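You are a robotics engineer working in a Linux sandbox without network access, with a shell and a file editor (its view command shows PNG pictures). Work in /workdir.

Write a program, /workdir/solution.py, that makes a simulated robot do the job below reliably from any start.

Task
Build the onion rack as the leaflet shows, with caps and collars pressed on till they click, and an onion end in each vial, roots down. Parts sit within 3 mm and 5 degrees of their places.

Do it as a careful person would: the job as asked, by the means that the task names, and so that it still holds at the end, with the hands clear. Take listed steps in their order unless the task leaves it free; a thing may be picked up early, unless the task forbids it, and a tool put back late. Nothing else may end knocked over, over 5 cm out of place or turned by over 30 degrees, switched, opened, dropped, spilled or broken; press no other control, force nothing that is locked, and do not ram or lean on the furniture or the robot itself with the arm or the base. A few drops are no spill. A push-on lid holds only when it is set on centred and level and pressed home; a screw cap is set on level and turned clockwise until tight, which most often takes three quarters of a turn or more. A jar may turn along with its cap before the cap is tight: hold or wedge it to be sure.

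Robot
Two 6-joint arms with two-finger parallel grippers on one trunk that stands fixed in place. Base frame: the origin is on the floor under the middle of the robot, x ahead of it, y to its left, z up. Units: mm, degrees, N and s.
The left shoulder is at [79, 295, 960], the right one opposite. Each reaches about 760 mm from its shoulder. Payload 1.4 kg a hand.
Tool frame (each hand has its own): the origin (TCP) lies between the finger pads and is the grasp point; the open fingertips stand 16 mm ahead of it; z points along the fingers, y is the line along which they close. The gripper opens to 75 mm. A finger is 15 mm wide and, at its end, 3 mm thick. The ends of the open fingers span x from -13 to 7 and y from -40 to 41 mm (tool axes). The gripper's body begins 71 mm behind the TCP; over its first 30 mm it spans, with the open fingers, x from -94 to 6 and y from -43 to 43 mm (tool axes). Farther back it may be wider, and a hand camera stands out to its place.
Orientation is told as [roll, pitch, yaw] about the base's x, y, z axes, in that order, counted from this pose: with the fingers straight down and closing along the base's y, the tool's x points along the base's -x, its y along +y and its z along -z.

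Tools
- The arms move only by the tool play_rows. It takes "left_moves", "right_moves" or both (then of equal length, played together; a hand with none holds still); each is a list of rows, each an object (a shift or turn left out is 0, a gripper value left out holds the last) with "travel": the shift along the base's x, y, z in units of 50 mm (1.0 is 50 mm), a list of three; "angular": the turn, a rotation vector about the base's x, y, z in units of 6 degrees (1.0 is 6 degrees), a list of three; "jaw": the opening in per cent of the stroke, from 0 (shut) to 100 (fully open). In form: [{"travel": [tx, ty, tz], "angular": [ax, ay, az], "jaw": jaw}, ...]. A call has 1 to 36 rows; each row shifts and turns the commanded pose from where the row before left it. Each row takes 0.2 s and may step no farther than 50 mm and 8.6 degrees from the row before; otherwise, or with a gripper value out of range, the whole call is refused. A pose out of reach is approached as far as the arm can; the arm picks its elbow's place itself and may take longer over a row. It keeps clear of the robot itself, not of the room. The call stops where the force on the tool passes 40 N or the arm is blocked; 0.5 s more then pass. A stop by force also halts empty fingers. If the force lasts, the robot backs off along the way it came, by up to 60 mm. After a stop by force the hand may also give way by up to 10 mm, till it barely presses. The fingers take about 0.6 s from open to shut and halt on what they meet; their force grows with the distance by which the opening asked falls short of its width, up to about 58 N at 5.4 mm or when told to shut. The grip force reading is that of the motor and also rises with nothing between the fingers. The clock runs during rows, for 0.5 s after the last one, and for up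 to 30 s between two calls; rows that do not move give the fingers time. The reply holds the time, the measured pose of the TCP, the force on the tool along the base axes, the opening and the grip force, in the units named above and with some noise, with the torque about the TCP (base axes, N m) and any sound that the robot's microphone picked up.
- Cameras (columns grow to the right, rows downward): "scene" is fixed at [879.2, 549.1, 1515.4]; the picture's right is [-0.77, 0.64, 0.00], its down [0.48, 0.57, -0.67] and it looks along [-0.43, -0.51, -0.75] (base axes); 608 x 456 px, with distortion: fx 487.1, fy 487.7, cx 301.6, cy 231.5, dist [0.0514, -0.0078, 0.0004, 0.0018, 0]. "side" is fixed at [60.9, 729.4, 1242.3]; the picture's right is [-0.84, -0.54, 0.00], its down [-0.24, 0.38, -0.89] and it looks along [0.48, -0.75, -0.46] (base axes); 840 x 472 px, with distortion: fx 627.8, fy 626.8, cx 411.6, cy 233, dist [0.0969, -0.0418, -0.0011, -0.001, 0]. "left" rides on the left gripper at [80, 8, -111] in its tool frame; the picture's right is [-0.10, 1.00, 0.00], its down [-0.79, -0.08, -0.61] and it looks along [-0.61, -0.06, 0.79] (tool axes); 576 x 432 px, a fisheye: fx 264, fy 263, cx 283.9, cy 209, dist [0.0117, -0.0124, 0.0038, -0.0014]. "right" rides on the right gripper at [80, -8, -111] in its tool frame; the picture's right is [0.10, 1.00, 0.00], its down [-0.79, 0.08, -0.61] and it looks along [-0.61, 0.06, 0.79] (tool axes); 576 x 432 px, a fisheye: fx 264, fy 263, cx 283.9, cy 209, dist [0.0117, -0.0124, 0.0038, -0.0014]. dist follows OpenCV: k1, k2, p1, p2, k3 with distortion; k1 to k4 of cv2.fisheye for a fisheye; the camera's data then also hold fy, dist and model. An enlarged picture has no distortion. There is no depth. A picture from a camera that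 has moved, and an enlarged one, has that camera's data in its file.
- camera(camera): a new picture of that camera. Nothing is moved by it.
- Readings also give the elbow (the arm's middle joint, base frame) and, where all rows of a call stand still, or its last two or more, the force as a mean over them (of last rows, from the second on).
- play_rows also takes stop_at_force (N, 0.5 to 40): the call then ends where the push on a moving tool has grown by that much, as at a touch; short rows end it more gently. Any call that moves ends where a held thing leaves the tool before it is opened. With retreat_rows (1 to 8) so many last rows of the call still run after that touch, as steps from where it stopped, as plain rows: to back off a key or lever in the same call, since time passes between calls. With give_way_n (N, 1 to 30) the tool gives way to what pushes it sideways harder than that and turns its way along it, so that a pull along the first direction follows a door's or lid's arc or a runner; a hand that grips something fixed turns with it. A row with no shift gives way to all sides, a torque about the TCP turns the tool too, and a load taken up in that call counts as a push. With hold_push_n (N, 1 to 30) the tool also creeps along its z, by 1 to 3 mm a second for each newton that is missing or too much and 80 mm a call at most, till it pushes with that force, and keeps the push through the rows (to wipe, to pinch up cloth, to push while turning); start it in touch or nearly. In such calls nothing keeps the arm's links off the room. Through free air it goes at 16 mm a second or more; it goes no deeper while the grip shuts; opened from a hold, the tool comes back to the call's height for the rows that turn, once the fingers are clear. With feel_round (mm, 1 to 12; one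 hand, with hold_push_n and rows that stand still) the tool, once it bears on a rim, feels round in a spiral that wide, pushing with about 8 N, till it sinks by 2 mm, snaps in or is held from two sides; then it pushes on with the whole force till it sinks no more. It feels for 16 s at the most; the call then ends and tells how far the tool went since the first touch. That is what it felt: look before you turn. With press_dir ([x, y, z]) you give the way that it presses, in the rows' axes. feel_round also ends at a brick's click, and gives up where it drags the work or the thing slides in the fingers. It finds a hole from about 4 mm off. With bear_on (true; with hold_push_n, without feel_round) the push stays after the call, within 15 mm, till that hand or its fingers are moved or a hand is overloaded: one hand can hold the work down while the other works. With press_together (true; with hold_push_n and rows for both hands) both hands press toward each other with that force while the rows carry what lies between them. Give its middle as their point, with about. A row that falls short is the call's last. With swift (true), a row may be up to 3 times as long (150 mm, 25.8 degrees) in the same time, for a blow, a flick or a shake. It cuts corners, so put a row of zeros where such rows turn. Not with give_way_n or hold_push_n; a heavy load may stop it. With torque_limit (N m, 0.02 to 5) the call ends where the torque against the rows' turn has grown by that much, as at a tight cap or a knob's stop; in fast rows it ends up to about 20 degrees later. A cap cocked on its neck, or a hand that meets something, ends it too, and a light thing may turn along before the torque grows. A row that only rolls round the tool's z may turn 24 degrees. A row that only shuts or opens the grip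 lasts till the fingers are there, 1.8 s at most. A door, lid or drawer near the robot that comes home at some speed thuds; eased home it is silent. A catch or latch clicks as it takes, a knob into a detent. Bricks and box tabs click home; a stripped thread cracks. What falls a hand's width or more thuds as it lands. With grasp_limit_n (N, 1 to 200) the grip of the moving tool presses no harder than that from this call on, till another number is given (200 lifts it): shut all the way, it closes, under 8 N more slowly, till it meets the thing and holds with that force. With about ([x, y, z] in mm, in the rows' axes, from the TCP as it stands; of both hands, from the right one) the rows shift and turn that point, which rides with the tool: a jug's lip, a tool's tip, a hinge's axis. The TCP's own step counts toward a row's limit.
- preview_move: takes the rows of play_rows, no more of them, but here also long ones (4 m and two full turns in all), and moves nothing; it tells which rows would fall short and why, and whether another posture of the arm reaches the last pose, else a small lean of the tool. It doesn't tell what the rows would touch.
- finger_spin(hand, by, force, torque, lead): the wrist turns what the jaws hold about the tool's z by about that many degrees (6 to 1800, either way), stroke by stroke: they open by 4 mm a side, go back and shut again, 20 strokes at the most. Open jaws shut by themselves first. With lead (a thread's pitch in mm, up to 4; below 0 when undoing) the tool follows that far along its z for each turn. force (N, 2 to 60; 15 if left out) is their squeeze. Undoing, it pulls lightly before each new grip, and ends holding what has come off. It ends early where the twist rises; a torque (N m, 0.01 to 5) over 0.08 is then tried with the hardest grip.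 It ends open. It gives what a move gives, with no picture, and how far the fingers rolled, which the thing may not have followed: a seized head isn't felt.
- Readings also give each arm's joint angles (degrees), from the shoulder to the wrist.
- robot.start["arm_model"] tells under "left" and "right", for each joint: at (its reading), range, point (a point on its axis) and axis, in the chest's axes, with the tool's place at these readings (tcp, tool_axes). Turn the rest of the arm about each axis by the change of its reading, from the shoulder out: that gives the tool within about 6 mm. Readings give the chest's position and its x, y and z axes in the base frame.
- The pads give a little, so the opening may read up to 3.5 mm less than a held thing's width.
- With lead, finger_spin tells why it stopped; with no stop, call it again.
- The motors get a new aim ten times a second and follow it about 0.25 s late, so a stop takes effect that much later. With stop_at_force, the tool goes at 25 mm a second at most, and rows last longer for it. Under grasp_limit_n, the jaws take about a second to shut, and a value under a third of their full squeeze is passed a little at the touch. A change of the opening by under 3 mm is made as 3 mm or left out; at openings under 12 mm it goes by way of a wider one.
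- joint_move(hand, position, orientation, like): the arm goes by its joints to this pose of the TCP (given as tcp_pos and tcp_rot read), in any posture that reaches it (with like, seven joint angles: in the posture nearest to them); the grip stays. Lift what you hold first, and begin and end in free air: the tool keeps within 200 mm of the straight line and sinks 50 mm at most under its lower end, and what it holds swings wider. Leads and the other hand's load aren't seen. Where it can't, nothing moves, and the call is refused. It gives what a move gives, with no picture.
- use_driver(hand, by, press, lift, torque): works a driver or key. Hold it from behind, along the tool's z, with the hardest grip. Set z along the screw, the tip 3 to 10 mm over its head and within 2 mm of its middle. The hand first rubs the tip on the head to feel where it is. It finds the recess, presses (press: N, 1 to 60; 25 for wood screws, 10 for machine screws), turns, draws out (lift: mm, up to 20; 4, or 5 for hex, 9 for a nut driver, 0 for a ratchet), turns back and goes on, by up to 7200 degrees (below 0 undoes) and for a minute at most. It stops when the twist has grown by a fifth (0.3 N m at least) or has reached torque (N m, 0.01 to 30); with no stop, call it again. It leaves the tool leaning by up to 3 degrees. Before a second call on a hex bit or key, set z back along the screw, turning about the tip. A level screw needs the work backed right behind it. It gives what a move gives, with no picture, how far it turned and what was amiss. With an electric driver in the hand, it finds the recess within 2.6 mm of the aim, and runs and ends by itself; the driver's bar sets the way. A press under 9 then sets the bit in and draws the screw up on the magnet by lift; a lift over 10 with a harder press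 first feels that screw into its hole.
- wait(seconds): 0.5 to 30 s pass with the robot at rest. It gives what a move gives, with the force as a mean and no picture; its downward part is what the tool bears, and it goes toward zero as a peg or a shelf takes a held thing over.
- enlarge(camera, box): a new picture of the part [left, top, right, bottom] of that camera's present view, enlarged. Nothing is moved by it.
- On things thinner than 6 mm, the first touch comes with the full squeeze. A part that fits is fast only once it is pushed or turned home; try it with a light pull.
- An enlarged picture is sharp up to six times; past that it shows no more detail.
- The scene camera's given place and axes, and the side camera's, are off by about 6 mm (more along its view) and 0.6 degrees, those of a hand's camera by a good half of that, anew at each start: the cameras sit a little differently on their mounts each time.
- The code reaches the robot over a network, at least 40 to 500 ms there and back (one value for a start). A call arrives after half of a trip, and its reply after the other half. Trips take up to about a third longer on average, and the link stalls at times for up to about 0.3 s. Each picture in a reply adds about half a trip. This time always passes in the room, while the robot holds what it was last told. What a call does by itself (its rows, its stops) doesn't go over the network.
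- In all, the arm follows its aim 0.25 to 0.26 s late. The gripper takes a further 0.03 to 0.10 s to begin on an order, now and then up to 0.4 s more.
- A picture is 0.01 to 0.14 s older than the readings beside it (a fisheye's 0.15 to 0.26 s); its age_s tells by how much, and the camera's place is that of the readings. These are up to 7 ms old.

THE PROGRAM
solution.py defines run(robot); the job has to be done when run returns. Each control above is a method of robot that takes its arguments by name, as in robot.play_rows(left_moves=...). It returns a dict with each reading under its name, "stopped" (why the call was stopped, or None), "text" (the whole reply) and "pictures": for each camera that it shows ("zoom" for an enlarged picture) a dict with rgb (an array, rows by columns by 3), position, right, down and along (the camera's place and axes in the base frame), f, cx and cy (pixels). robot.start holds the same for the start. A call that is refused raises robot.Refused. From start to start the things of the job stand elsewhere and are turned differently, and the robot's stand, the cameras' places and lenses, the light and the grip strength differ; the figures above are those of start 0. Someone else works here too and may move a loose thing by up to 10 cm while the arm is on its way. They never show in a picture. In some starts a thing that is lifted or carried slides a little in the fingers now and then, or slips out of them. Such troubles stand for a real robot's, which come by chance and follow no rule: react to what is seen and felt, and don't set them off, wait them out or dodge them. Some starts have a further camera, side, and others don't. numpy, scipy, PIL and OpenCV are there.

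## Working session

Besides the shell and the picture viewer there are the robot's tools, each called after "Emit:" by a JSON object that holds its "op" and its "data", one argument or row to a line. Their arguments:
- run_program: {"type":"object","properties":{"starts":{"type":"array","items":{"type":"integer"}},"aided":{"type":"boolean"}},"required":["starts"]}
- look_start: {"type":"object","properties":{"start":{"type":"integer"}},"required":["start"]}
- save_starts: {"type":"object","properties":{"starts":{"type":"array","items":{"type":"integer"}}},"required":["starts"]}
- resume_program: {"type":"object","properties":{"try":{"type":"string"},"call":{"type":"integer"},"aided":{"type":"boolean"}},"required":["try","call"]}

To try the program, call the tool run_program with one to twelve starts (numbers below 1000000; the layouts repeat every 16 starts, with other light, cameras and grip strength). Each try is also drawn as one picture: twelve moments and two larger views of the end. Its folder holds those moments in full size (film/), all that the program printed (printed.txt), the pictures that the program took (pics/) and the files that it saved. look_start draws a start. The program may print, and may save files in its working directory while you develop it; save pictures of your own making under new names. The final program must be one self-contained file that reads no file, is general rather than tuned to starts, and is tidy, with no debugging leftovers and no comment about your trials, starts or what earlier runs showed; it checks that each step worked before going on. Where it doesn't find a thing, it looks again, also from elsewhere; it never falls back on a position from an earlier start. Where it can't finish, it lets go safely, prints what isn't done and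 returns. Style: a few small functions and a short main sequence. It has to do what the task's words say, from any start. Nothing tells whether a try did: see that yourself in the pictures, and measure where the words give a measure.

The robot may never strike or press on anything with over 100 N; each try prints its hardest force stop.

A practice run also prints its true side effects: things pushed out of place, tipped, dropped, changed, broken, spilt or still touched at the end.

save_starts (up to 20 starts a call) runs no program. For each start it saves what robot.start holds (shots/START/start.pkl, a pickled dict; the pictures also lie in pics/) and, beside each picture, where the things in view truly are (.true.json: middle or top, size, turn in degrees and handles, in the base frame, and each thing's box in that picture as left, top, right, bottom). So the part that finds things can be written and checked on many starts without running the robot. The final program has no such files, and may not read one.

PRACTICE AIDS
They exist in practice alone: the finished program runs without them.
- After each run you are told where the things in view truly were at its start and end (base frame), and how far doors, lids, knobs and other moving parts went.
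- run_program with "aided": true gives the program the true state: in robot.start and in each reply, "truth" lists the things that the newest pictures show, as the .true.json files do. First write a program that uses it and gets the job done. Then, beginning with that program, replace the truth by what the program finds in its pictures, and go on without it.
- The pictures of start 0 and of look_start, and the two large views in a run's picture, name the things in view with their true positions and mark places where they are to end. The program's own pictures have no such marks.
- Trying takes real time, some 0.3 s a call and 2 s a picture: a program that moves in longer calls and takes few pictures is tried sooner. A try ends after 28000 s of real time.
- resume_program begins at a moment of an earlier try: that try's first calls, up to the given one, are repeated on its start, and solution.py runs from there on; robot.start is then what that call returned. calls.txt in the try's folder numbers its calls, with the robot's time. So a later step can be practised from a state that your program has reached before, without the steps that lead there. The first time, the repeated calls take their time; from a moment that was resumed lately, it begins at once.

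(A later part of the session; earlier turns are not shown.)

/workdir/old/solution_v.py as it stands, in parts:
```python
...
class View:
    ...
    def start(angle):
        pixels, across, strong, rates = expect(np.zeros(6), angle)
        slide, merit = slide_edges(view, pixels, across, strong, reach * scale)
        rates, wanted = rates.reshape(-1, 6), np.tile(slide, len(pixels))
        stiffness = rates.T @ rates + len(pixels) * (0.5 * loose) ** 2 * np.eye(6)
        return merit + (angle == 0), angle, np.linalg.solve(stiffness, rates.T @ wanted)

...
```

```bash
cd /workdir && for s in 380 381 382 383 384 385 386 387 388 389 390 391; do echo "== $s"; cat runs/049_start$s/printed.txt; tail -1 runs/049_start$s/calls.txt; done
```

```text
== 380
The rack is built.
497 999.7 s play_rows
== 381
Looking again: the cap is not where it was seen.
Looking again: the collar does not go into its place.
The rack is built.
649 1435.7 s play_rows
== 382
The rack is built.
504 1026.5 s play_rows
== 383
The rack is built.
558 1097.6 s play_rows
== 384
Looking again: the rail cannot be put in as it now sits in the hand.
Looking again: the collar is not where it was seen.
The rack is built.
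633 1520.5 s play_rows
== 385
The rack is built.
483 955.0 s play_rows
== 386
The rack is built.
513 1185.7 s play_rows
== 387
Looking again: the left arm was stopped on its way.
The rack is built.
591 1345.7 s play_rows
== 388
Looking again: the onion does not go into its place.
Looking again: the onion is not where it was seen.
The rack is built.
593 1315.4 s play_rows
== 389
Looking again: the collar is not where it was seen.
The rack is built.
611 1323.5 s play_rows
== 390
The rack is built.
473 937.6 s play_rows
== 391
Looking again: the fingers do not get down round the onion.
The rack is built.
536 1098.5 s play_rows
```

```bash
cd /workdir; grep -n camera runs/049_start387/calls.txt | tr '\n' ';'; echo; sed -n '/^def build/,$p' solution.py | head -150; tail -60 solution.py
```

```text
4:4 4.7 s camera;7:7 8.8 s camera;10:10 11.9 s camera;13:13 15.8 s camera;16:16 21.0 s camera;19:19 24.7 s camera;22:22 28.6 s camera;25:25 32.0 s camera;28:28 37.0 s camera;31:31 41.3 s camera;35:35 51.1 s camera;38:38 55.3 s camera;41:41 58.5 s camera;44:44 62.3 s camera;47:47 66.5 s camera;50:50 69.9 s camera;53:53 73.3 s camera;56:56 76.7 s camera;59:59 81.7 s camera;62:62 85.4 s camera;107:107 195.7 s camera;109:109 197.5 s camera;115:115 208.1 s camera;117:117 211.5 s camera;125:125 224.4 s camera;409:409 886.6 s camera;411:411 890.1 s camera;413:413 892.9 s camera;415:415 896.2 s camera;417:417 900.0 s camera;419:419 902.8 s camera;421:421 905.5 s camera;423:423 908.3 s camera;425:425 912.5 s camera;427:427 915.4 s camera;430:430 923.0 s camera;432:432 927.6 s camera;434:434 930.1 s camera;436:436 933.5 s camera;
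    part, move, final = plan(bench, kind)
    pose = part.pose @ move.grasp
    try:
        pick(bench, move.arm, part, move.grasp)
        pose = move.goal @ move.grasp
        (insert if final else set_down)(bench, move.arm, move.goal)
    except Trouble:
        move.arm.mishaps.append(pose)
        bench.focus = move.arm.pose[:2, 3]
        raise


def empty_hands(bench):
    for arm in bench.arms:
        if arm.load:
            put_away(bench, arm)


def install(bench, kind):
    """Puts all parts of a kind onto the rack. After each mishap it looks round again."""
    for attempt in range(6 + 3 * len(SEATS[kind].places)):
        try:
            if bench.focus is not None:
                look_again(bench, kind)
                empty_hands(bench)
            if bench.vacant(kind):
                advance(bench, kind)
            if not bench.vacant(kind):
                return
        except Trouble as trouble:
            print(f'Looking again: {trouble}.')
            if bench.focus is None:
                bench.focus = QUARTERS[attempt % 4]
    raise Trouble(f'not every {kind} could be put in')


def true_up(bench):
    """Makes sure, from two sides, that each onion stands upright in the middle of its vial."""
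    onions = [part for part in bench.rack if part.kind == 'onion']
    if not all([straighten(bench, onion, heading) for heading, onion in product((45, 135), onions)]):
        raise Trouble('an onion is not seen to stand upright in the middle of its vial')


def run(robot):
    bench = Bench(robot)
    try:
        survey(bench)
        for kind in SEATS:
            install(bench, kind)
        true_up(bench)
        print('The rack is built.')
    except (Trouble, robot.Refused) as trouble:
        missing = [f'{len(bench.vacant(kind))} x {kind}' for kind in SEATS if bench.vacant(kind)]
        print(f'Not done, because {trouble}. Still to be put in: {", ".join(missing) or "nothing"}.')
        for _ in range(3):
            with suppress(Trouble, robot.Refused):
                empty_hands(bench)
    for arm in bench.arms:
        with suppress(Trouble, robot.Refused):
            park(arm, bench.things())
```

```bash
cd /workdir && sed -n 392,412p runs/049_start387/calls.txt; sed -n '/^def look_again/,/^def /p' solution.py; sed -n '/^def pick/,/^def /p' solution.py
```

```text
392 846.0 s play_rows
393 847.6 s play_rows
394 849.2 s play_rows
395 850.2 s play_rows
396 851.4 s play_rows
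397 853.6 s play_rows
398 866.6 s play_rows
399 871.0 s play_rows
400 871.1 s enlarge
401 873.2 s play_rows
402 873.3 s enlarge
403 874.8 s play_rows
404 876.2 s play_rows
405 878.4 s play_rows
406 880.6 s play_rows
407 882.9 s play_rows
408 886.5 s play_rows
409 886.6 s camera
410 890.0 s play_rows
411 890.1 s camera
412 892.6 s play_rows
def look_again(bench, kind):
    """Surveys the table anew, and its focus most of all."""
    views, spot, bench.focus = [], np.r_[bench.focus, TABLE], None
    for arm in bench.arms:
        views += tour(bench, arm, lookouts(arm) + (lookouts_on(arm, spot) if arm.sign * spot[1] > -100 else []))
    if not views:
        raise Trouble('the hands cannot get to where they see the table')
    views.sort(key=lambda view: -view.shows(view.project(bench.rack[0].skin)).mean())
    earlier = [part for part in bench.loose if norm((part.skin - spot)[:, :2], axis=1).min() > 40]
    bench.loose = []
    find_rack(bench, views[:4])
    find_on_rack(bench, views, kind)
    take_stock(bench, views, earlier)
    for part in bench.loose:
        if part.kind == 'vial' and lies('vial', part.pose):
            find_mouth(bench, part)


# ---------------------------------------------------------------- handling parts

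SEEN = 0.4  # the share of its edges by which a thing counts as seen
# Some parts go straight down into their places. After a miss, the aim is nudged along the camera's line of sight, where
# it is least sure. The others are drawn in sideways, and after a miss that way is swung round.
NUDGES = {'rail': 2, 'cap': 2.5, 'onion': 0}
ATTEMPTS = [(0, 0), (0, 0), (40, -1), (-40, 1), (0, -2)]
LEANS = np.arange(-48, 49, 6)
# How a part may have swung about the line of the grip, rolled, or slid down, and how loosely it sits otherwise.
Slack = namedtuple('Slack', 'swings rolls slides spread', defaults=(range(-20, 21, 5), [0], [0], [3, 3, 1, 1, 1, 2]))
SLACKS = {
    'post': Slack(slides=(0, 7, 14)),
    'rail': Slack(range(-5, 36, 5), (0, -2, 2, -4, 4), spread=[3, 3, 1, 1.5, 1.5, 2]),
    'cap': Slack(),
    'vial': Slack(slides=(0, 7, 14)),
    'collar': Slack(),
    'onion': Slack([0], spread=[3, 0.5, 1, 1, 1, 0.2]),
}


def look_round(arm, things, margin=12):
def pick(bench, arm, part, grasp):
    """Grips a loose part and lifts it."""
    grip = GRIPS[part.kind]
    by_end = abs(grasp[0, 3]) > 100
    gap = FULL_GAP if by_end else grip.gap
    bench.make_room(arm)
    arm.jaw = 100 * gap / FULL_GAP
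    line_up(bench, arm, part, grasp)
    error = gap_between(np.eye(4), inv(arm.pose) @ part.pose @ grasp)
    arm.play([arm.target] * 6, gap=grip.shut, grasp_limit_n=200 if grip.shut else 60)
    if not arm.grips or all(abs(arm.gap + 1.5 - hold[4]) > 3.5 for hold in grip.holds):
        arm.play([arm.target] * 2, gap=gap)
        lift(arm, 35)
        raise Trouble(f'the fingers did not close properly on the {part.kind}')
    if part.kind == 'rail':  # the pads turn it square to themselves
        grasp = displaced(grasp, np.r_[0, 0, 0, -wrap(yaw_of(grasp @ turn('z', 90)), 180) * Z])
    arm.load, arm.source = Thing(part.kind, twist(error * [1, 0, 1, 0, 1, 0]) @ inv(grasp)), part.pose
    bench.loose.remove(part)
    lift(arm, 30)


def release(arm):
```

```bash
cd /workdir && cmp solution.py old/solution_v.py && cat > solution.py <<'EOF'
def run(robot):
    print('stopped:', robot.start.get('stopped'))
    print(robot.start.get('text'))
    for name in ('scene', 'left'):
        robot.camera(camera=name)
EOF
```

```text
(no output)
```

Emit:
{"op": "resume_program", "data": {
  "try": "049_start387",
  "call": 407
}}

```text
start 387: the program ran to its end; ended at 883 s after 2 calls; force stops 0; side effects: on onion1 is still touched; picture: runs/050_start387/film.png
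truly, at the start (base frame, mm): slate base middle [483.0, -128.0, 754.0], turned -92.0 degrees; square post middle [401.0, -80.0, 780.0], turned 170.0 degrees; square post middle [651.0, 217.0, 780.0], turned 99.0 degrees; vial rail middle [611.0, -86.0, 758.0], turned 94.0 degrees; growing vial middle [351.0, 276.0, 784.0], turned -133.0 degrees; green onion end middle [588.0, -384.0, 759.0], turned -92.0 degrees; growing vial middle [355.0, 55.0, 784.0], turned -64.0 degrees; green onion end middle [587.0, -424.0, 759.0], turned -92.0 degrees; growing vial middle [390.0, 163.0, 784.0], turned 159.0 degrees; green onion end middle [586.0, -464.0, 759.0], turned -92.0 degrees; growing vial middle [452.0, 159.0, 784.0], turned 176.0 degrees; green onion end middle [585.0, -504.0, 759.0], turned -92.0 degrees; post cap middle [523.0, 117.0, 749.0], turned 87.0 degrees; post cap middle [707.0, 155.0, 749.0], turned 95.0 degrees; vial collar middle [473.0, -534.0, 749.0], turned -103.0 degrees; vial collar middle [461.0, -407.0, 749.0], turned -41.0 degrees
truly, at the end (base frame, mm): slate base middle [483.0, -128.0, 754.0], turned -92.0 degrees; square post middle [479.0, -259.0, 794.0], turned 178.0 degrees; square post middle [488.0, 5.0, 794.0], turned 88.0 degrees; vial rail middle [483.0, -127.0, 818.0], turned 88.0 degrees; growing vial middle [481.0, -212.0, 798.0], turned 167.0 degrees; green onion end middle [482.0, -155.0, 827.0], turned -152.0 degrees; growing vial middle [483.0, -156.0, 798.0], turned -98.0 degrees; green onion end middle [413.0, 140.0, 876.0], turned -60.0 degrees; growing vial middle [485.0, -99.0, 798.0], turned 133.0 degrees; green onion end middle [586.0, -464.0, 759.0], turned -92.0 degrees; growing vial middle [487.0, -44.0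, 798.0], turned 152.0 degrees; green onion end middle [585.0, -504.0, 759.0], turned -92.0 degrees; post cap middle [488.0, 5.0, 833.0], turned 96.0 degrees; post cap middle [479.0, -259.0, 833.0], turned 53.0 degrees; vial collar middle [485.0, -99.0, 845.0], turned -45.0 degrees; vial collar middle [481.0, -212.0, 845.0], turned -13.0 degrees
stopped: None
clock: 882.9
left_tcp_pos: [421.1, 146.3, 892.3]
left_tcp_rot: [0.2, 20.9, 30.1]
left_ft_force: [0.4, -0.1, -1.8]
left_torque: [-0.02, -0.03, 0.02]
left_finger_gap: 9.9
left_grip_force: 28.0
left_joint angles: [13.0, 52.2, 0.0, 55.7, 87.8, 76.0, 41.1]
left_elbow: [283.0, 247.9, 1122.1]
left hand out of reach, approached as far as the arm can: row 7 (row 7: joint 4 at its end (1 is at the shoulder); short by 9.0 mm and 1.0 degrees)
right_tcp_pos: [265.7, -377.8, 1000.0]
right_tcp_rot: [1.4, -0.7, 0.0]
right_ft_force: [1.5, 0.4, 0.3]
right_torque: [-0.08, -0.07, -0.04]
right_finger_gap: 28.1
right_grip_force: 0.1
right_joint angles: [-18.3, -2.4, 0.0, 102.3, 79.8, 88.4, -18.3]
right_elbow: [68.0, -303.0, 1223.9]
left joints allow a turn about the tool's z of: [0.0, -70.0]
chest position: [0.1, 0.1, 960.0]
chest axes: [[1.0, 0.0, 0.0], [0.0, 1.0, 0.0], [0.0, 0.0, 1.0]]
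```

```bash
cd /workdir && cp old/solution_v.py solution.py && cmp solution.py runs/049_start387/solution.py && echo restored; df -h /workdir | tail -1
```

```text
restored
/dev/vda        252G  3.1G   79G   4% /
```

Emit:
{"op": "run_program", "data": {
  "starts": [392,393,394,395,396,397,398,399,400,401,402,403]
}}

```text
start 392: the program ran to its end; ended at 1389 s after 656 calls; force stops 0; side effects: none; picture: runs/051_start392/film.png
truly, at the start (base frame, mm): slate base middle [515.0, -61.0, 754.0], turned -89.0 degrees; square post middle [428.0, 24.0, 780.0], turned -13.0 degrees; square post middle [401.0, 107.0, 780.0], turned -15.0 degrees; vial rail middle [617.0, -97.0, 758.0], turned -91.0 degrees; growing vial middle [351.0, 302.0, 784.0], turned 76.0 degrees; green onion end middle [581.0, -302.0, 759.0], turned -89.0 degrees; growing vial middle [339.0, 146.0, 784.0], turned -111.0 degrees; green onion end middle [581.0, -342.0, 759.0], turned -89.0 degrees; growing vial middle [555.0, 262.0, 784.0], turned 97.0 degrees; green onion end middle [581.0, -382.0, 759.0], turned -89.0 degrees; growing vial middle [438.0, 207.0, 784.0], turned 148.0 degrees; green onion end middle [582.0, -422.0, 759.0], turned -89.0 degrees; post cap middle [531.0, 169.0, 749.0], turned -61.0 degrees; post cap middle [592.0, 107.0, 749.0], turned 100.0 degrees; vial collar middle [428.0, -108.0, 749.0], turned 73.0 degrees; vial collar middle [423.0, -204.0, 749.0], turned 104.0 degrees
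truly, at the end (base frame, mm): slate base middle [515.0, -61.0, 754.0], turned -89.0 degrees; square post middle [517.0, -193.0, 794.0], turned -89.0 degrees; square post middle [513.0, 70.0, 794.0], turned 1.0 degrees; vial rail middle [515.0, -62.0, 818.0], turned -89.0 degrees; growing vial middle [516.0, -145.0, 798.0], turned 53.0 degrees; green onion end middle [514.0, 23.0, 826.0], turned -62.0 degrees; growing vial middle [516.0, -89.0, 798.0], turned -134.0 degrees; green onion end middle [515.0, -35.0, 826.0], turned -59.0 degrees; growing vial middle [514.0, 23.0, 798.0], turned 55.0 degrees; green onion end middle [516.0, -91.0, 826.0], turned -56.0 degrees; growing vial middle [515.0, -34.0, 798.0], turned 115.0 degrees; green onion end middle [516.0, -145.0, 826.0], turned -58.0 degrees; post cap middle [513.0, 70.0, 833.0], turned -90.0 degrees; post cap middle [517.0, -193.0, 833.0], turned 101.0 degrees; vial collar middle [514.0, 23.0, 845.0], turned 102.0 degrees; vial collar middle [516.0, -145.0, 845.0], turned 117.0 degrees
Looking again: the right arm was stopped on its way.
The rack is built.

start 393: the program ran to its end; ended at 991 s after 477 calls; force stops 0; side effects: none; picture: runs/051_start393/film.png
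truly, at the start (base frame, mm): slate base middle [410.0, 12.0, 754.0], turned -89.0 degrees; square post middle [782.0, 214.0, 780.0], turned 64.0 degrees; square post middle [545.0, 229.0, 780.0], turned -36.0 degrees; vial rail middle [565.0, 34.0, 758.0], turned -87.0 degrees; growing vial middle [287.0, 384.0, 784.0], turned -91.0 degrees; green onion end middle [459.0, -205.0, 759.0], turned -72.0 degrees; growing vial middle [301.0, 250.0, 784.0], turned 63.0 degrees; green onion end middle [472.0, -243.0, 759.0], turned -72.0 degrees; growing vial middle [436.0, 373.0, 784.0], turned -23.0 degrees; green onion end middle [485.0, -281.0, 759.0], turned -72.0 degrees; growing vial middle [415.0, 297.0, 784.0], turned -151.0 degrees; green onion end middle [497.0, -319.0, 759.0], turned -72.0 degrees; post cap middle [496.0, 178.0, 749.0], turned -68.0 degrees; post cap middle [638.0, 257.0, 749.0], turned -152.0 degrees; vial collar middle [528.0, -407.0, 749.0], turned 177.0 degrees; vial collar middle [312.0, 81.0, 749.0], turned -81.0 degrees
truly, at the end (base frame, mm): slate base middle [410.0, 12.0, 754.0], turned -89.0 degrees; square post middle [413.0, -120.0, 794.0], turned 1.0 degrees; square post middle [408.0, 144.0, 794.0], turned 1.0 degrees; vial rail middle [410.0, 11.0, 818.0], turned -89.0 degrees; growing vial middle [412.0, -72.0, 798.0], turned -171.0 degrees; green onion end middle [406.0, 95.0, 826.0], turned -60.0 degrees; growing vial middle [411.0, -16.0, 798.0], turned 2.0 degrees; green onion end middle [409.0, 39.0, 826.0], turned -88.0 degrees; growing vial middle [410.0, 40.0, 798.0], turned -76.0 degrees; green onion end middle [411.0, -17.0, 826.0], turned -104.0 degrees; growing vial middle [408.0, 96.0, 798.0], turned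 163.0 degrees; green onion end middle [412.0, -71.0, 826.0], turned -15.0 degrees; post cap middle [408.0, 144.0, 833.0], turned -76.0 degrees; post cap middle [413.0, -120.0, 833.0], turned 170.0 degrees; vial collar middle [412.0, -72.0, 845.0], turned -140.0 degrees; vial collar middle [411.0, -16.0, 845.0], turned -120.0 degrees
The rack is built.

start 394: the program ran to its end; ended at 1203 s after 557 calls; force stops 0; side effects: none; picture: runs/051_start394/film.png
truly, at the start (base frame, mm): slate base middle [451.0, -95.0, 754.0], turned -83.0 degrees; square post middle [292.0, 75.0, 780.0], turned 53.0 degrees; square post middle [559.0, 318.0, 780.0], turned -117.0 degrees; vial rail middle [567.0, -70.0, 758.0], turned -88.0 degrees; growing vial middle [306.0, 292.0, 784.0], turned -32.0 degrees; green onion end middle [433.0, -353.0, 759.0], turned -83.0 degrees; growing vial middle [348.0, 99.0, 784.0], turned -55.0 degrees; green onion end middle [438.0, -392.0, 759.0], turned -83.0 degrees; growing vial middle [520.0, 263.0, 784.0], turned 27.0 degrees; green onion end middle [443.0, -432.0, 759.0], turned -83.0 degrees; growing vial middle [429.0, 157.0, 784.0], turned -22.0 degrees; green onion end middle [448.0, -472.0, 759.0], turned -83.0 degrees; post cap middle [468.0, 104.0, 749.0], turned -8.0 degrees; post cap middle [597.0, 206.0, 749.0], turned 153.0 degrees; vial collar middle [319.0, -383.0, 749.0], turned -90.0 degrees; vial collar middle [272.0, -44.0, 749.0], turned -106.0 degrees
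truly, at the end (base frame, mm): slate base middle [451.0, -95.0, 754.0], turned -83.0 degrees; square post middle [468.0, -226.0, 794.0], turned 7.0 degrees; square post middle [435.0, 36.0, 794.0], turned -83.0 degrees; vial rail middle [451.0, -96.0, 818.0], turned -83.0 degrees; growing vial middle [462.0, -178.0, 798.0], turned -65.0 degrees; green onion end middle [440.0, -12.0, 826.0], turned -33.0 degrees; growing vial middle [455.0, -123.0, 798.0], turned -93.0 degrees; green onion end middle [448.0, -66.0, 826.0], turned -108.0 degrees; growing vial middle [448.0, -67.0, 798.0], turned -5.0 degrees; green onion end middle [455.0, -123.0, 826.0], turned -35.0 degrees; growing vial middle [441.0, -11.0, 798.0], turned -44.0 degrees; green onion end middle [463.0, -179.0, 826.0], turned -19.0 degrees; post cap middle [468.0, -226.0, 833.0], turned -123.0 degrees; post cap middle [435.0, 36.0, 833.0], turned 130.0 degrees; vial collar middle [462.0, -178.0, 845.0], turned -54.0 degrees; vial collar middle [441.0, -11.0, 845.0], turned -90.0 degrees
Looking again: the collar is not where it was seen.
The rack is built.

start 395: the program ran to its end; ended at 1027 s after 490 calls; force stops 0; side effects: none; picture: runs/051_start395/film.png
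truly, at the start (base frame, mm): slate base middle [396.0, 55.0, 754.0], turned 108.0 degrees; square post middle [552.0, 11.0, 780.0], turned 16.0 degrees; square post middle [610.0, 357.0, 780.0], turned 147.0 degrees; vial rail middle [617.0, -30.0, 758.0], turned -90.0 degrees; growing vial middle [328.0, 341.0, 784.0], turned 146.0 degrees; green onion end middle [477.0, -223.0, 759.0], turned -100.0 degrees; growing vial middle [406.0, 276.0, 784.0], turned -113.0 degrees; green onion end middle [470.0, -263.0, 759.0], turned -100.0 degrees; growing vial middle [484.0, 363.0, 784.0], turned -64.0 degrees; green onion end middle [464.0, -302.0, 759.0], turned -100.0 degrees; growing vial middle [531.0, 220.0, 784.0], turned -88.0 degrees; green onion end middle [457.0, -341.0, 759.0], turned -100.0 degrees; post cap middle [604.0, 251.0, 749.0], turned -119.0 degrees; post cap middle [537.0, 164.0, 749.0], turned 100.0 degrees; vial collar middle [340.0, -289.0, 749.0], turned -154.0 degrees; vial collar middle [431.0, -456.0, 749.0], turned 166.0 degrees
truly, at the end (base frame, mm): slate base middle [396.0, 55.0, 754.0], turned 108.0 degrees; square post middle [437.0, -71.0, 794.0], turned 18.0 degrees; square post middle [356.0, 180.0, 794.0], turned -162.0 degrees; vial rail middle [396.0, 54.0, 818.0], turned -72.0 degrees; growing vial middle [388.0, 81.0, 798.0], turned 107.0 degrees; green onion end middle [423.0, -26.0, 826.0], turned -37.0 degrees; growing vial middle [371.0, 135.0, 798.0], turned -146.0 degrees; green onion end middle [404.0, 27.0, 826.0], turned -118.0 degrees; growing vial middle [405.0, 28.0, 798.0], turned -119.0 degrees; green onion end middle [389.0, 81.0, 826.0], turned -75.0 degrees; growing vial middle [422.0, -26.0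, 798.0], turned -124.0 degrees; green onion end middle [370.0, 135.0, 826.0], turned -46.0 degrees; post cap middle [437.0, -71.0, 833.0], turned -161.0 degrees; post cap middle [356.0, 180.0, 833.0], turned 127.0 degrees; vial collar middle [371.0, 135.0, 845.0], turned -37.0 degrees; vial collar middle [388.0, 81.0, 845.0], turned -125.0 degrees
The rack is built.

start 396: the program ran to its end; ended at 913 s after 496 calls; force stops 0; side effects: none; picture: runs/051_start396/film.png
truly, at the start (base frame, mm): slate base middle [506.0, -56.0, 754.0], turned -88.0 degrees; square post middle [418.0, -6.0, 780.0], turned 107.0 degrees; square post middle [502.0, 235.0, 780.0], turned -7.0 degrees; vial rail middle [622.0, -103.0, 758.0], turned -87.0 degrees; growing vial middle [350.0, 284.0, 784.0], turned -72.0 degrees; green onion end middle [454.0, -295.0, 759.0], turned -69.0 degrees; growing vial middle [387.0, 176.0, 784.0], turned -87.0 degrees; green onion end middle [469.0, -332.0, 759.0], turned -69.0 degrees; growing vial middle [472.0, 294.0, 784.0], turned -67.0 degrees; green onion end middle [484.0, -370.0, 759.0], turned -69.0 degrees; growing vial middle [495.0, 167.0, 784.0], turned 152.0 degrees; green onion end middle [498.0, -407.0, 759.0], turned -69.0 degrees; post cap middle [558.0, 135.0, 749.0], turned 157.0 degrees; post cap middle [634.0, 118.0, 749.0], turned -161.0 degrees; vial collar middle [346.0, -30.0, 749.0], turned -88.0 degrees; vial collar middle [654.0, -374.0, 749.0], turned 135.0 degrees
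truly, at the end (base frame, mm): slate base middle [506.0, -56.0, 754.0], turned -88.0 degrees; square post middle [511.0, -189.0, 794.0], turned 92.0 degrees; square post middle [500.0, 75.0, 794.0], turned 2.0 degrees; vial rail middle [506.0, -57.0, 818.0], turned -88.0 degrees; growing vial middle [509.0, -141.0, 798.0], turned -96.0 degrees; green onion end middle [504.0, -29.0, 826.0], turned -76.0 degrees; growing vial middle [507.0, -85.0, 798.0], turned -117.0 degrees; green onion end middle [501.0, 27.0, 826.0], turned -72.0 degrees; growing vial middle [502.0, 28.0, 798.0], turned -102.0 degrees; green onion end middle [508.0, -84.0, 826.0], turned -45.0 degrees; growing vial middle [504.0, -29.0, 798.0], turned 139.0 degrees; green onion end middle [508.0, -141.0, 826.0], turned -48.0 degrees; post cap middle [500.0, 75.0, 833.0], turned 118.0 degrees; post cap middle [511.0, -189.0, 833.0], turned -169.0 degrees; vial collar middle [502.0, 28.0, 845.0], turned -64.0 degrees; vial collar middle [504.0, -29.0, 845.0], turned 180.0 degrees
The rack is built.

start 397: the program ran to its end; ended at 1178 s after 543 calls; force stops 0; side effects: none; picture: runs/051_start397/film.png
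truly, at the start (base frame, mm): slate base middle [514.0, -100.0, 754.0], turned 78.0 degrees; square post middle [570.0, 195.0, 780.0], turned -35.0 degrees; square post middle [674.0, 234.0, 780.0], turned 151.0 degrees; vial rail middle [671.0, -71.0, 758.0], turned -90.0 degrees; growing vial middle [395.0, 320.0, 784.0], turned -87.0 degrees; green onion end middle [552.0, -335.0, 759.0], turned -96.0 degrees; growing vial middle [497.0, 116.0, 784.0], turned -60.0 degrees; green onion end middle [548.0, -374.0, 759.0], turned -96.0 degrees; growing vial middle [481.0, 268.0, 784.0], turned -176.0 degrees; green onion end middle [544.0, -414.0, 759.0], turned -96.0 degrees; growing vial middle [500.0, 208.0, 784.0], turned 67.0 degrees; green onion end middle [540.0, -454.0, 759.0], turned -96.0 degrees; post cap middle [650.0, 168.0, 749.0], turned -51.0 degrees; post cap middle [634.0, 115.0, 749.0], turned 92.0 degrees; vial collar middle [426.0, -460.0, 749.0], turned -14.0 degrees; vial collar middle [392.0, -235.0, 749.0], turned 102.0 degrees
truly, at the end (base frame, mm): slate base middle [513.0, -100.0, 754.0], turned 78.0 degrees; square post middle [541.0, 28.0, 794.0], turned -12.0 degrees; square post middle [486.0, -230.0, 794.0], turned 168.0 degrees; vial rail middle [513.0, -101.0, 818.0], turned -102.0 degrees; growing vial middle [496.0, -183.0, 798.0], turned -91.0 degrees; green onion end middle [519.0, -72.0, 826.0], turned -126.0 degrees; growing vial middle [531.0, -18.0, 798.0], turned -71.0 degrees; green onion end middle [496.0, -183.0, 826.0], turned -159.0 degrees; growing vial middle [508.0, -128.0, 798.0], turned 142.0 degrees; green onion end middle [507.0, -129.0, 826.0], turned -143.0 degrees; growing vial middle [520.0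, -73.0, 798.0], turned 44.0 degrees; green onion end middle [530.0, -18.0, 826.0], turned -98.0 degrees; post cap middle [486.0, -230.0, 833.0], turned -63.0 degrees; post cap middle [541.0, 28.0, 833.0], turned 80.0 degrees; vial collar middle [496.0, -183.0, 845.0], turned 22.0 degrees; vial collar middle [520.0, -73.0, 845.0], turned 143.0 degrees
The rack is built.

start 398: the program ran to its end; ended at 1034 s after 500 calls; force stops 0; side effects: none; picture: runs/051_start398/film.png
truly, at the start (base frame, mm): slate base middle [462.0, -95.0, 754.0], turned 95.0 degrees; square post middle [527.0, 219.0, 780.0], turned -2.0 degrees; square post middle [368.0, 40.0, 780.0], turned 171.0 degrees; vial rail middle [638.0, -103.0, 758.0], turned -89.0 degrees; growing vial middle [356.0, 309.0, 784.0], turned 100.0 degrees; green onion end middle [524.0, -336.0, 759.0], turned -124.0 degrees; growing vial middle [335.0, 125.0, 784.0], turned -64.0 degrees; green onion end middle [502.0, -370.0, 759.0], turned -124.0 degrees; growing vial middle [385.0, 247.0, 784.0], turned -82.0 degrees; green onion end middle [479.0, -403.0, 759.0], turned -124.0 degrees; growing vial middle [497.0, 124.0, 784.0], turned -168.0 degrees; green onion end middle [457.0, -436.0, 759.0], turned -124.0 degrees; post cap middle [544.0, 115.0, 749.0], turned 90.0 degrees; post cap middle [635.0, 148.0, 749.0], turned 133.0 degrees; vial collar middle [349.0, -241.0, 749.0], turned 19.0 degrees; vial collar middle [325.0, -486.0, 749.0], turned 158.0 degrees
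truly, at the end (base frame, mm): slate base middle [462.0, -95.0, 754.0], turned 95.0 degrees; square post middle [450.0, 36.0, 794.0], turned 5.0 degrees; square post middle [475.0, -227.0, 794.0], turned 95.0 degrees; vial rail middle [462.0, -95.0, 818.0], turned -85.0 degrees; growing vial middle [471.0, -179.0, 798.0], turned 32.0 degrees; green onion end middle [471.0, -180.0, 826.0], turned -43.0 degrees; growing vial middle [465.0, -123.0, 798.0], turned -98.0 degrees; green onion end middle [464.0, -123.0, 826.0], turned -134.0 degrees; growing vial middle [460.0, -67.0, 798.0], turned -125.0 degrees; green onion end middle [460.0, -66.0, 826.0], turned -113.0 degrees; growing vial middle [454.0, -11.0, 798.0], turned 167.0 degrees; green onion end middle [455.0, -12.0, 826.0], turned -102.0 degrees; post cap middle [475.0, -227.0, 833.0], turned 24.0 degrees; post cap middle [450.0, 36.0, 833.0], turned 118.0 degrees; vial collar middle [465.0, -123.0, 845.0], turned 34.0 degrees; vial collar middle [471.0, -179.0, 845.0], turned -156.0 degrees
The rack is built.

start 399: the program ran to its end; ended at 1052 s after 482 calls; force stops 0; side effects: none; picture: runs/051_start399/film.png
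truly, at the start (base frame, mm): slate base middle [449.0, -111.0, 754.0], turned 77.0 degrees; square post middle [351.0, 92.0, 780.0], turned 55.0 degrees; square post middle [615.0, 199.0, 780.0], turned 76.0 degrees; vial rail middle [625.0, -96.0, 758.0], turned -92.0 degrees; growing vial middle [360.0, 248.0, 784.0], turned 162.0 degrees; green onion end middle [540.0, -391.0, 759.0], turned -79.0 degrees; growing vial middle [394.0, 183.0, 784.0], turned -104.0 degrees; green onion end middle [548.0, -430.0, 759.0], turned -79.0 degrees; growing vial middle [517.0, 233.0, 784.0], turned -60.0 degrees; green onion end middle [556.0, -470.0, 759.0], turned -79.0 degrees; growing vial middle [464.0, 146.0, 784.0], turned -70.0 degrees; green onion end middle [565.0, -509.0, 759.0], turned -79.0 degrees; post cap middle [630.0, 108.0, 749.0], turned 34.0 degrees; post cap middle [560.0, 70.0, 749.0], turned 113.0 degrees; vial collar middle [419.0, -535.0, 749.0], turned 55.0 degrees; vial collar middle [364.0, -369.0, 749.0], turned -68.0 degrees
truly, at the end (base frame, mm): slate base middle [449.0, -111.0, 754.0], turned 77.0 degrees; square post middle [419.0, -239.0, 794.0], turned -13.0 degrees; square post middle [479.0, 18.0, 794.0], turned 77.0 degrees; vial rail middle [449.0, -111.0, 818.0], turned -103.0 degrees; growing vial middle [430.0, -193.0, 798.0], turned 140.0 degrees; green onion end middle [468.0, -29.0, 826.0], turned -96.0 degrees; growing vial middle [443.0, -139.0, 798.0], turned -135.0 degrees; green onion end middle [455.0, -83.0, 826.0], turned -105.0 degrees; growing vial middle [455.0, -84.0, 798.0], turned -95.0 degrees; green onion end middle [443.0, -139.0, 826.0], turned -110.0 degrees; growing vial middle [468.0, -30.0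, 798.0], turned -90.0 degrees; green onion end middle [430.0, -195.0, 826.0], turned -157.0 degrees; post cap middle [419.0, -239.0, 833.0], turned 12.0 degrees; post cap middle [479.0, 18.0, 833.0], turned 90.0 degrees; vial collar middle [443.0, -139.0, 845.0], turned 111.0 degrees; vial collar middle [430.0, -193.0, 845.0], turned -30.0 degrees
The rack is built.

start 400: the program ran to its end; ended at 1566 s after 733 calls; force stops 0; side effects: none; picture: runs/051_start400/film.png
truly, at the start (base frame, mm): slate base middle [530.0, -42.0, 754.0], turned -85.0 degrees; square post middle [412.0, 254.0, 780.0], turned -178.0 degrees; square post middle [413.0, -72.0, 780.0], turned -63.0 degrees; vial rail middle [686.0, 41.0, 758.0], turned -96.0 degrees; growing vial middle [402.0, 308.0, 784.0], turned -152.0 degrees; green onion end middle [566.0, -310.0, 759.0], turned -66.0 degrees; growing vial middle [415.0, 102.0, 784.0], turned -112.0 degrees; green onion end middle [583.0, -347.0, 759.0], turned -66.0 degrees; growing vial middle [594.0, 347.0, 784.0], turned -93.0 degrees; green onion end middle [600.0, -383.0, 759.0], turned -66.0 degrees; growing vial middle [523.0, 196.0, 784.0], turned 36.0 degrees; green onion end middle [616.0, -420.0, 759.0], turned -66.0 degrees; post cap middle [508.0, 300.0, 749.0], turned -124.0 degrees; post cap middle [772.0, 239.0, 749.0], turned -21.0 degrees; vial collar middle [419.0, -3.0, 749.0], turned -123.0 degrees; vial collar middle [429.0, -215.0, 749.0], turned -176.0 degrees
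truly, at the end (base frame, mm): slate base middle [530.0, -42.0, 754.0], turned -85.0 degrees; square post middle [519.0, 89.0, 794.0], turned -85.0 degrees; square post middle [541.0, -174.0, 794.0], turned -85.0 degrees; vial rail middle [530.0, -42.0, 818.0], turned -85.0 degrees; growing vial middle [538.0, -126.0, 798.0], turned 149.0 degrees; green onion end middle [523.0, 43.0, 826.0], turned -78.0 degrees; growing vial middle [533.0, -70.0, 798.0], turned -140.0 degrees; green onion end middle [527.0, -15.0, 826.0], turned -81.0 degrees; growing vial middle [528.0, -14.0, 798.0], turned -138.0 degrees; green onion end middle [533.0, -69.0, 826.0], turned -94.0 degrees; growing vial middle [523.0, 42.0, 798.0], turned 11.0 degrees; green onion end middle [537.0, -128.0, 826.0], turned -88.0 degrees; post cap middle [519.0, 89.0, 833.0], turned -169.0 degrees; post cap middle [541.0, -174.0, 833.0], turned -65.0 degrees; vial collar middle [523.0, 42.0, 845.0], turned -107.0 degrees; vial collar middle [533.0, -70.0, 845.0], turned -151.0 degrees
Looking again: the rail cannot be put in as it now sits in the hand.
Looking again: the rail cannot be put in as it now sits in the hand.
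Looking again: the rail cannot be put in as it now sits in the hand.
Looking again: the rail cannot be put down as it now sits in the hand.
Looking again: the cap is not where it was seen.
The rack is built.

start 401: the program ran to its end; ended at 1038 s after 476 calls; force stops 0; side effects: none; picture: runs/051_start401/film.png
truly, at the start (base frame, mm): slate base middle [424.0, -92.0, 754.0], turned -92.0 degrees; square post middle [339.0, 47.0, 780.0], turned 41.0 degrees; square post middle [731.0, 237.0, 780.0], turned -31.0 degrees; vial rail middle [573.0, -65.0, 758.0], turned -83.0 degrees; growing vial middle [282.0, 286.0, 784.0], turned 29.0 degrees; green onion end middle [451.0, -314.0, 759.0], turned -70.0 degrees; growing vial middle [375.0, 159.0, 784.0], turned -76.0 degrees; green onion end middle [465.0, -352.0, 759.0], turned -70.0 degrees; growing vial middle [310.0, 207.0, 784.0], turned -111.0 degrees; green onion end middle [479.0, -390.0, 759.0], turned -70.0 degrees; growing vial middle [465.0, 192.0, 784.0], turned -117.0 degrees; green onion end middle [492.0, -427.0, 759.0], turned -70.0 degrees; post cap middle [500.0, 96.0, 749.0], turned 82.0 degrees; post cap middle [592.0, 151.0, 749.0], turned -53.0 degrees; vial collar middle [476.0, -536.0, 749.0], turned 23.0 degrees; vial collar middle [603.0, -313.0, 749.0], turned -73.0 degrees
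truly, at the end (base frame, mm): slate base middle [424.0, -92.0, 754.0], turned -92.0 degrees; square post middle [420.0, -225.0, 794.0], turned -2.0 degrees; square post middle [429.0, 39.0, 794.0], turned -2.0 degrees; vial rail middle [424.0, -93.0, 818.0], turned -92.0 degrees; growing vial middle [421.0, -176.0, 798.0], turned 8.0 degrees; green onion end middle [426.0, -10.0, 826.0], turned -98.0 degrees; growing vial middle [426.0, -65.0, 798.0], turned -100.0 degrees; green onion end middle [426.0, -65.0, 826.0], turned -102.0 degrees; growing vial middle [423.0, -121.0, 798.0], turned -148.0 degrees; green onion end middle [424.0, -122.0, 826.0], turned -111.0 degrees; growing vial middle [427.0, -9.0, 798.0], turned -147.0 degrees; green onion end middle [422.0, -177.0, 826.0], turned 4.0 degrees; post cap middle [429.0, 39.0, 833.0], turned 60.0 degrees; post cap middle [420.0, -225.0, 833.0], turned -104.0 degrees; vial collar middle [423.0, -121.0, 845.0], turned 141.0 degrees; vial collar middle [426.0, -65.0, 845.0], turned -38.0 degrees
The rack is built.

start 402: the program ran to its end; ended at 1212 s after 573 calls; force stops 0; side effects: none; picture: runs/051_start402/film.png
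truly, at the start (base frame, mm): slate base middle [457.0, -144.0, 754.0], turned 85.0 degrees; square post middle [415.0, 171.0, 780.0], turned -16.0 degrees; square post middle [657.0, 204.0, 780.0], turned 155.0 degrees; vial rail middle [574.0, -146.0, 758.0], turned -96.0 degrees; growing vial middle [377.0, 249.0, 784.0], turned 163.0 degrees; green onion end middle [553.0, -363.0, 759.0], turned -75.0 degrees; growing vial middle [486.0, 166.0, 784.0], turned -72.0 degrees; green onion end middle [564.0, -402.0, 759.0], turned -75.0 degrees; growing vial middle [525.0, 241.0, 784.0], turned -104.0 degrees; green onion end middle [574.0, -441.0, 759.0], turned -75.0 degrees; growing vial middle [399.0, 74.0, 784.0], turned -79.0 degrees; green onion end middle [584.0, -479.0, 759.0], turned -75.0 degrees; post cap middle [660.0, 130.0, 749.0], turned 124.0 degrees; post cap middle [556.0, 64.0, 749.0], turned -47.0 degrees; vial collar middle [335.0, -198.0, 749.0], turned -135.0 degrees; vial collar middle [307.0, -380.0, 749.0], turned 105.0 degrees
truly, at the end (base frame, mm): slate base middle [457.0, -144.0, 754.0], turned 85.0 degrees; square post middle [469.0, -13.0, 794.0], turned -5.0 degrees; square post middle [445.0, -276.0, 794.0], turned 86.0 degrees; vial rail middle [457.0, -144.0, 818.0], turned -95.0 degrees; growing vial middle [449.0, -228.0, 798.0], turned 138.0 degrees; green onion end middle [466.0, -60.0, 826.0], turned -91.0 degrees; growing vial middle [459.0, -117.0, 798.0], turned -105.0 degrees; green onion end middle [458.0, -117.0, 826.0], turned -98.0 degrees; growing vial middle [465.0, -61.0, 798.0], turned -144.0 degrees; green onion end middle [452.0, -172.0, 826.0], turned -96.0 degrees; growing vial middle [454.0,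 -172.0, 798.0], turned -114.0 degrees; green onion end middle [449.0, -227.0, 826.0], turned -158.0 degrees; post cap middle [445.0, -276.0, 833.0], turned 70.0 degrees; post cap middle [469.0, -13.0, 833.0], turned -63.0 degrees; vial collar middle [465.0, -61.0, 845.0], turned -120.0 degrees; vial collar middle [454.0, -172.0, 845.0], turned 161.0 degrees
The rack is built.

start 403: the program ran to its end; ended at 1344 s after 612 calls; force stops 0; side effects: none; picture: runs/051_start403/film.png
truly, at the start (base frame, mm): slate base middle [483.0, -128.0, 754.0], turned -92.0 degrees; square post middle [401.0, -80.0, 780.0], turned 170.0 degrees; square post middle [651.0, 217.0, 780.0], turned 99.0 degrees; vial rail middle [611.0, -86.0, 758.0], turned 94.0 degrees; growing vial middle [351.0, 276.0, 784.0], turned -133.0 degrees; green onion end middle [588.0, -384.0, 759.0], turned -92.0 degrees; growing vial middle [355.0, 55.0, 784.0], turned -64.0 degrees; green onion end middle [587.0, -424.0, 759.0], turned -92.0 degrees; growing vial middle [390.0, 163.0, 784.0], turned 159.0 degrees; green onion end middle [586.0, -464.0, 759.0], turned -92.0 degrees; growing vial middle [452.0, 159.0, 784.0], turned 176.0 degrees; green onion end middle [585.0, -504.0, 759.0], turned -92.0 degrees; post cap middle [523.0, 117.0, 749.0], turned 87.0 degrees; post cap middle [707.0, 155.0, 749.0], turned 95.0 degrees; vial collar middle [473.0, -534.0, 749.0], turned -103.0 degrees; vial collar middle [461.0, -407.0, 749.0], turned -41.0 degrees
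truly, at the end (base frame, mm): slate base middle [483.0, -128.0, 754.0], turned -92.0 degrees; square post middle [479.0, -259.0, 794.0], turned 178.0 degrees; square post middle [488.0, 5.0, 794.0], turned 88.0 degrees; vial rail middle [483.0, -127.0, 818.0], turned 88.0 degrees; growing vial middle [481.0, -211.0, 798.0], turned -179.0 degrees; green onion end middle [482.0, -155.0, 826.0], turned -150.0 degrees; growing vial middle [482.0, -156.0, 798.0], turned -97.0 degrees; green onion end middle [484.0, -101.0, 826.0], turned -145.0 degrees; growing vial middle [485.0, -100.0, 798.0], turned 139.0 degrees; green onion end middle [486.0, -43.0, 826.0], turned -146.0 degrees; growing vial middle [486.0, -44.0, 798.0], turned 161.0 degrees; green onion end middle [478.0, -211.0, 827.0], turned -91.0 degrees; post cap middle [488.0, 5.0, 833.0], turned 96.0 degrees; post cap middle [479.0, -259.0, 833.0], turned 54.0 degrees; vial collar middle [482.0, -156.0, 845.0], turned -58.0 degrees; vial collar middle [486.0, -44.0, 845.0], turned 11.0 degrees
Looking again: the onion is not where it was seen.
The rack is built.
```

```bash
cd /workdir; ls runs/051_start400 runs/051_start400/film; ls runs/051_start400/pics | tail -12; ls runs/051_start400/pics | wc -l
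```

```text
runs/051_start400:
calls.txt
film
film.png
pics
printed.txt
solution.py

runs/051_start400/film:
00_0s.png
01_38s.png
02_116s.png
03_171s.png
04_244s.png
05_348s.png
06_550s.png
07_767s.png
08_946s.png
09_1108s.png
10_1369s.png
11_1566s.png
765_zoom.json
765_zoom.png
773_zoom.json
773_zoom.png
775_zoom.json
775_zoom.png
782_zoom.json
782_zoom.png
784_zoom.json
784_zoom.png
791_zoom.json
791_zoom.png
506
```

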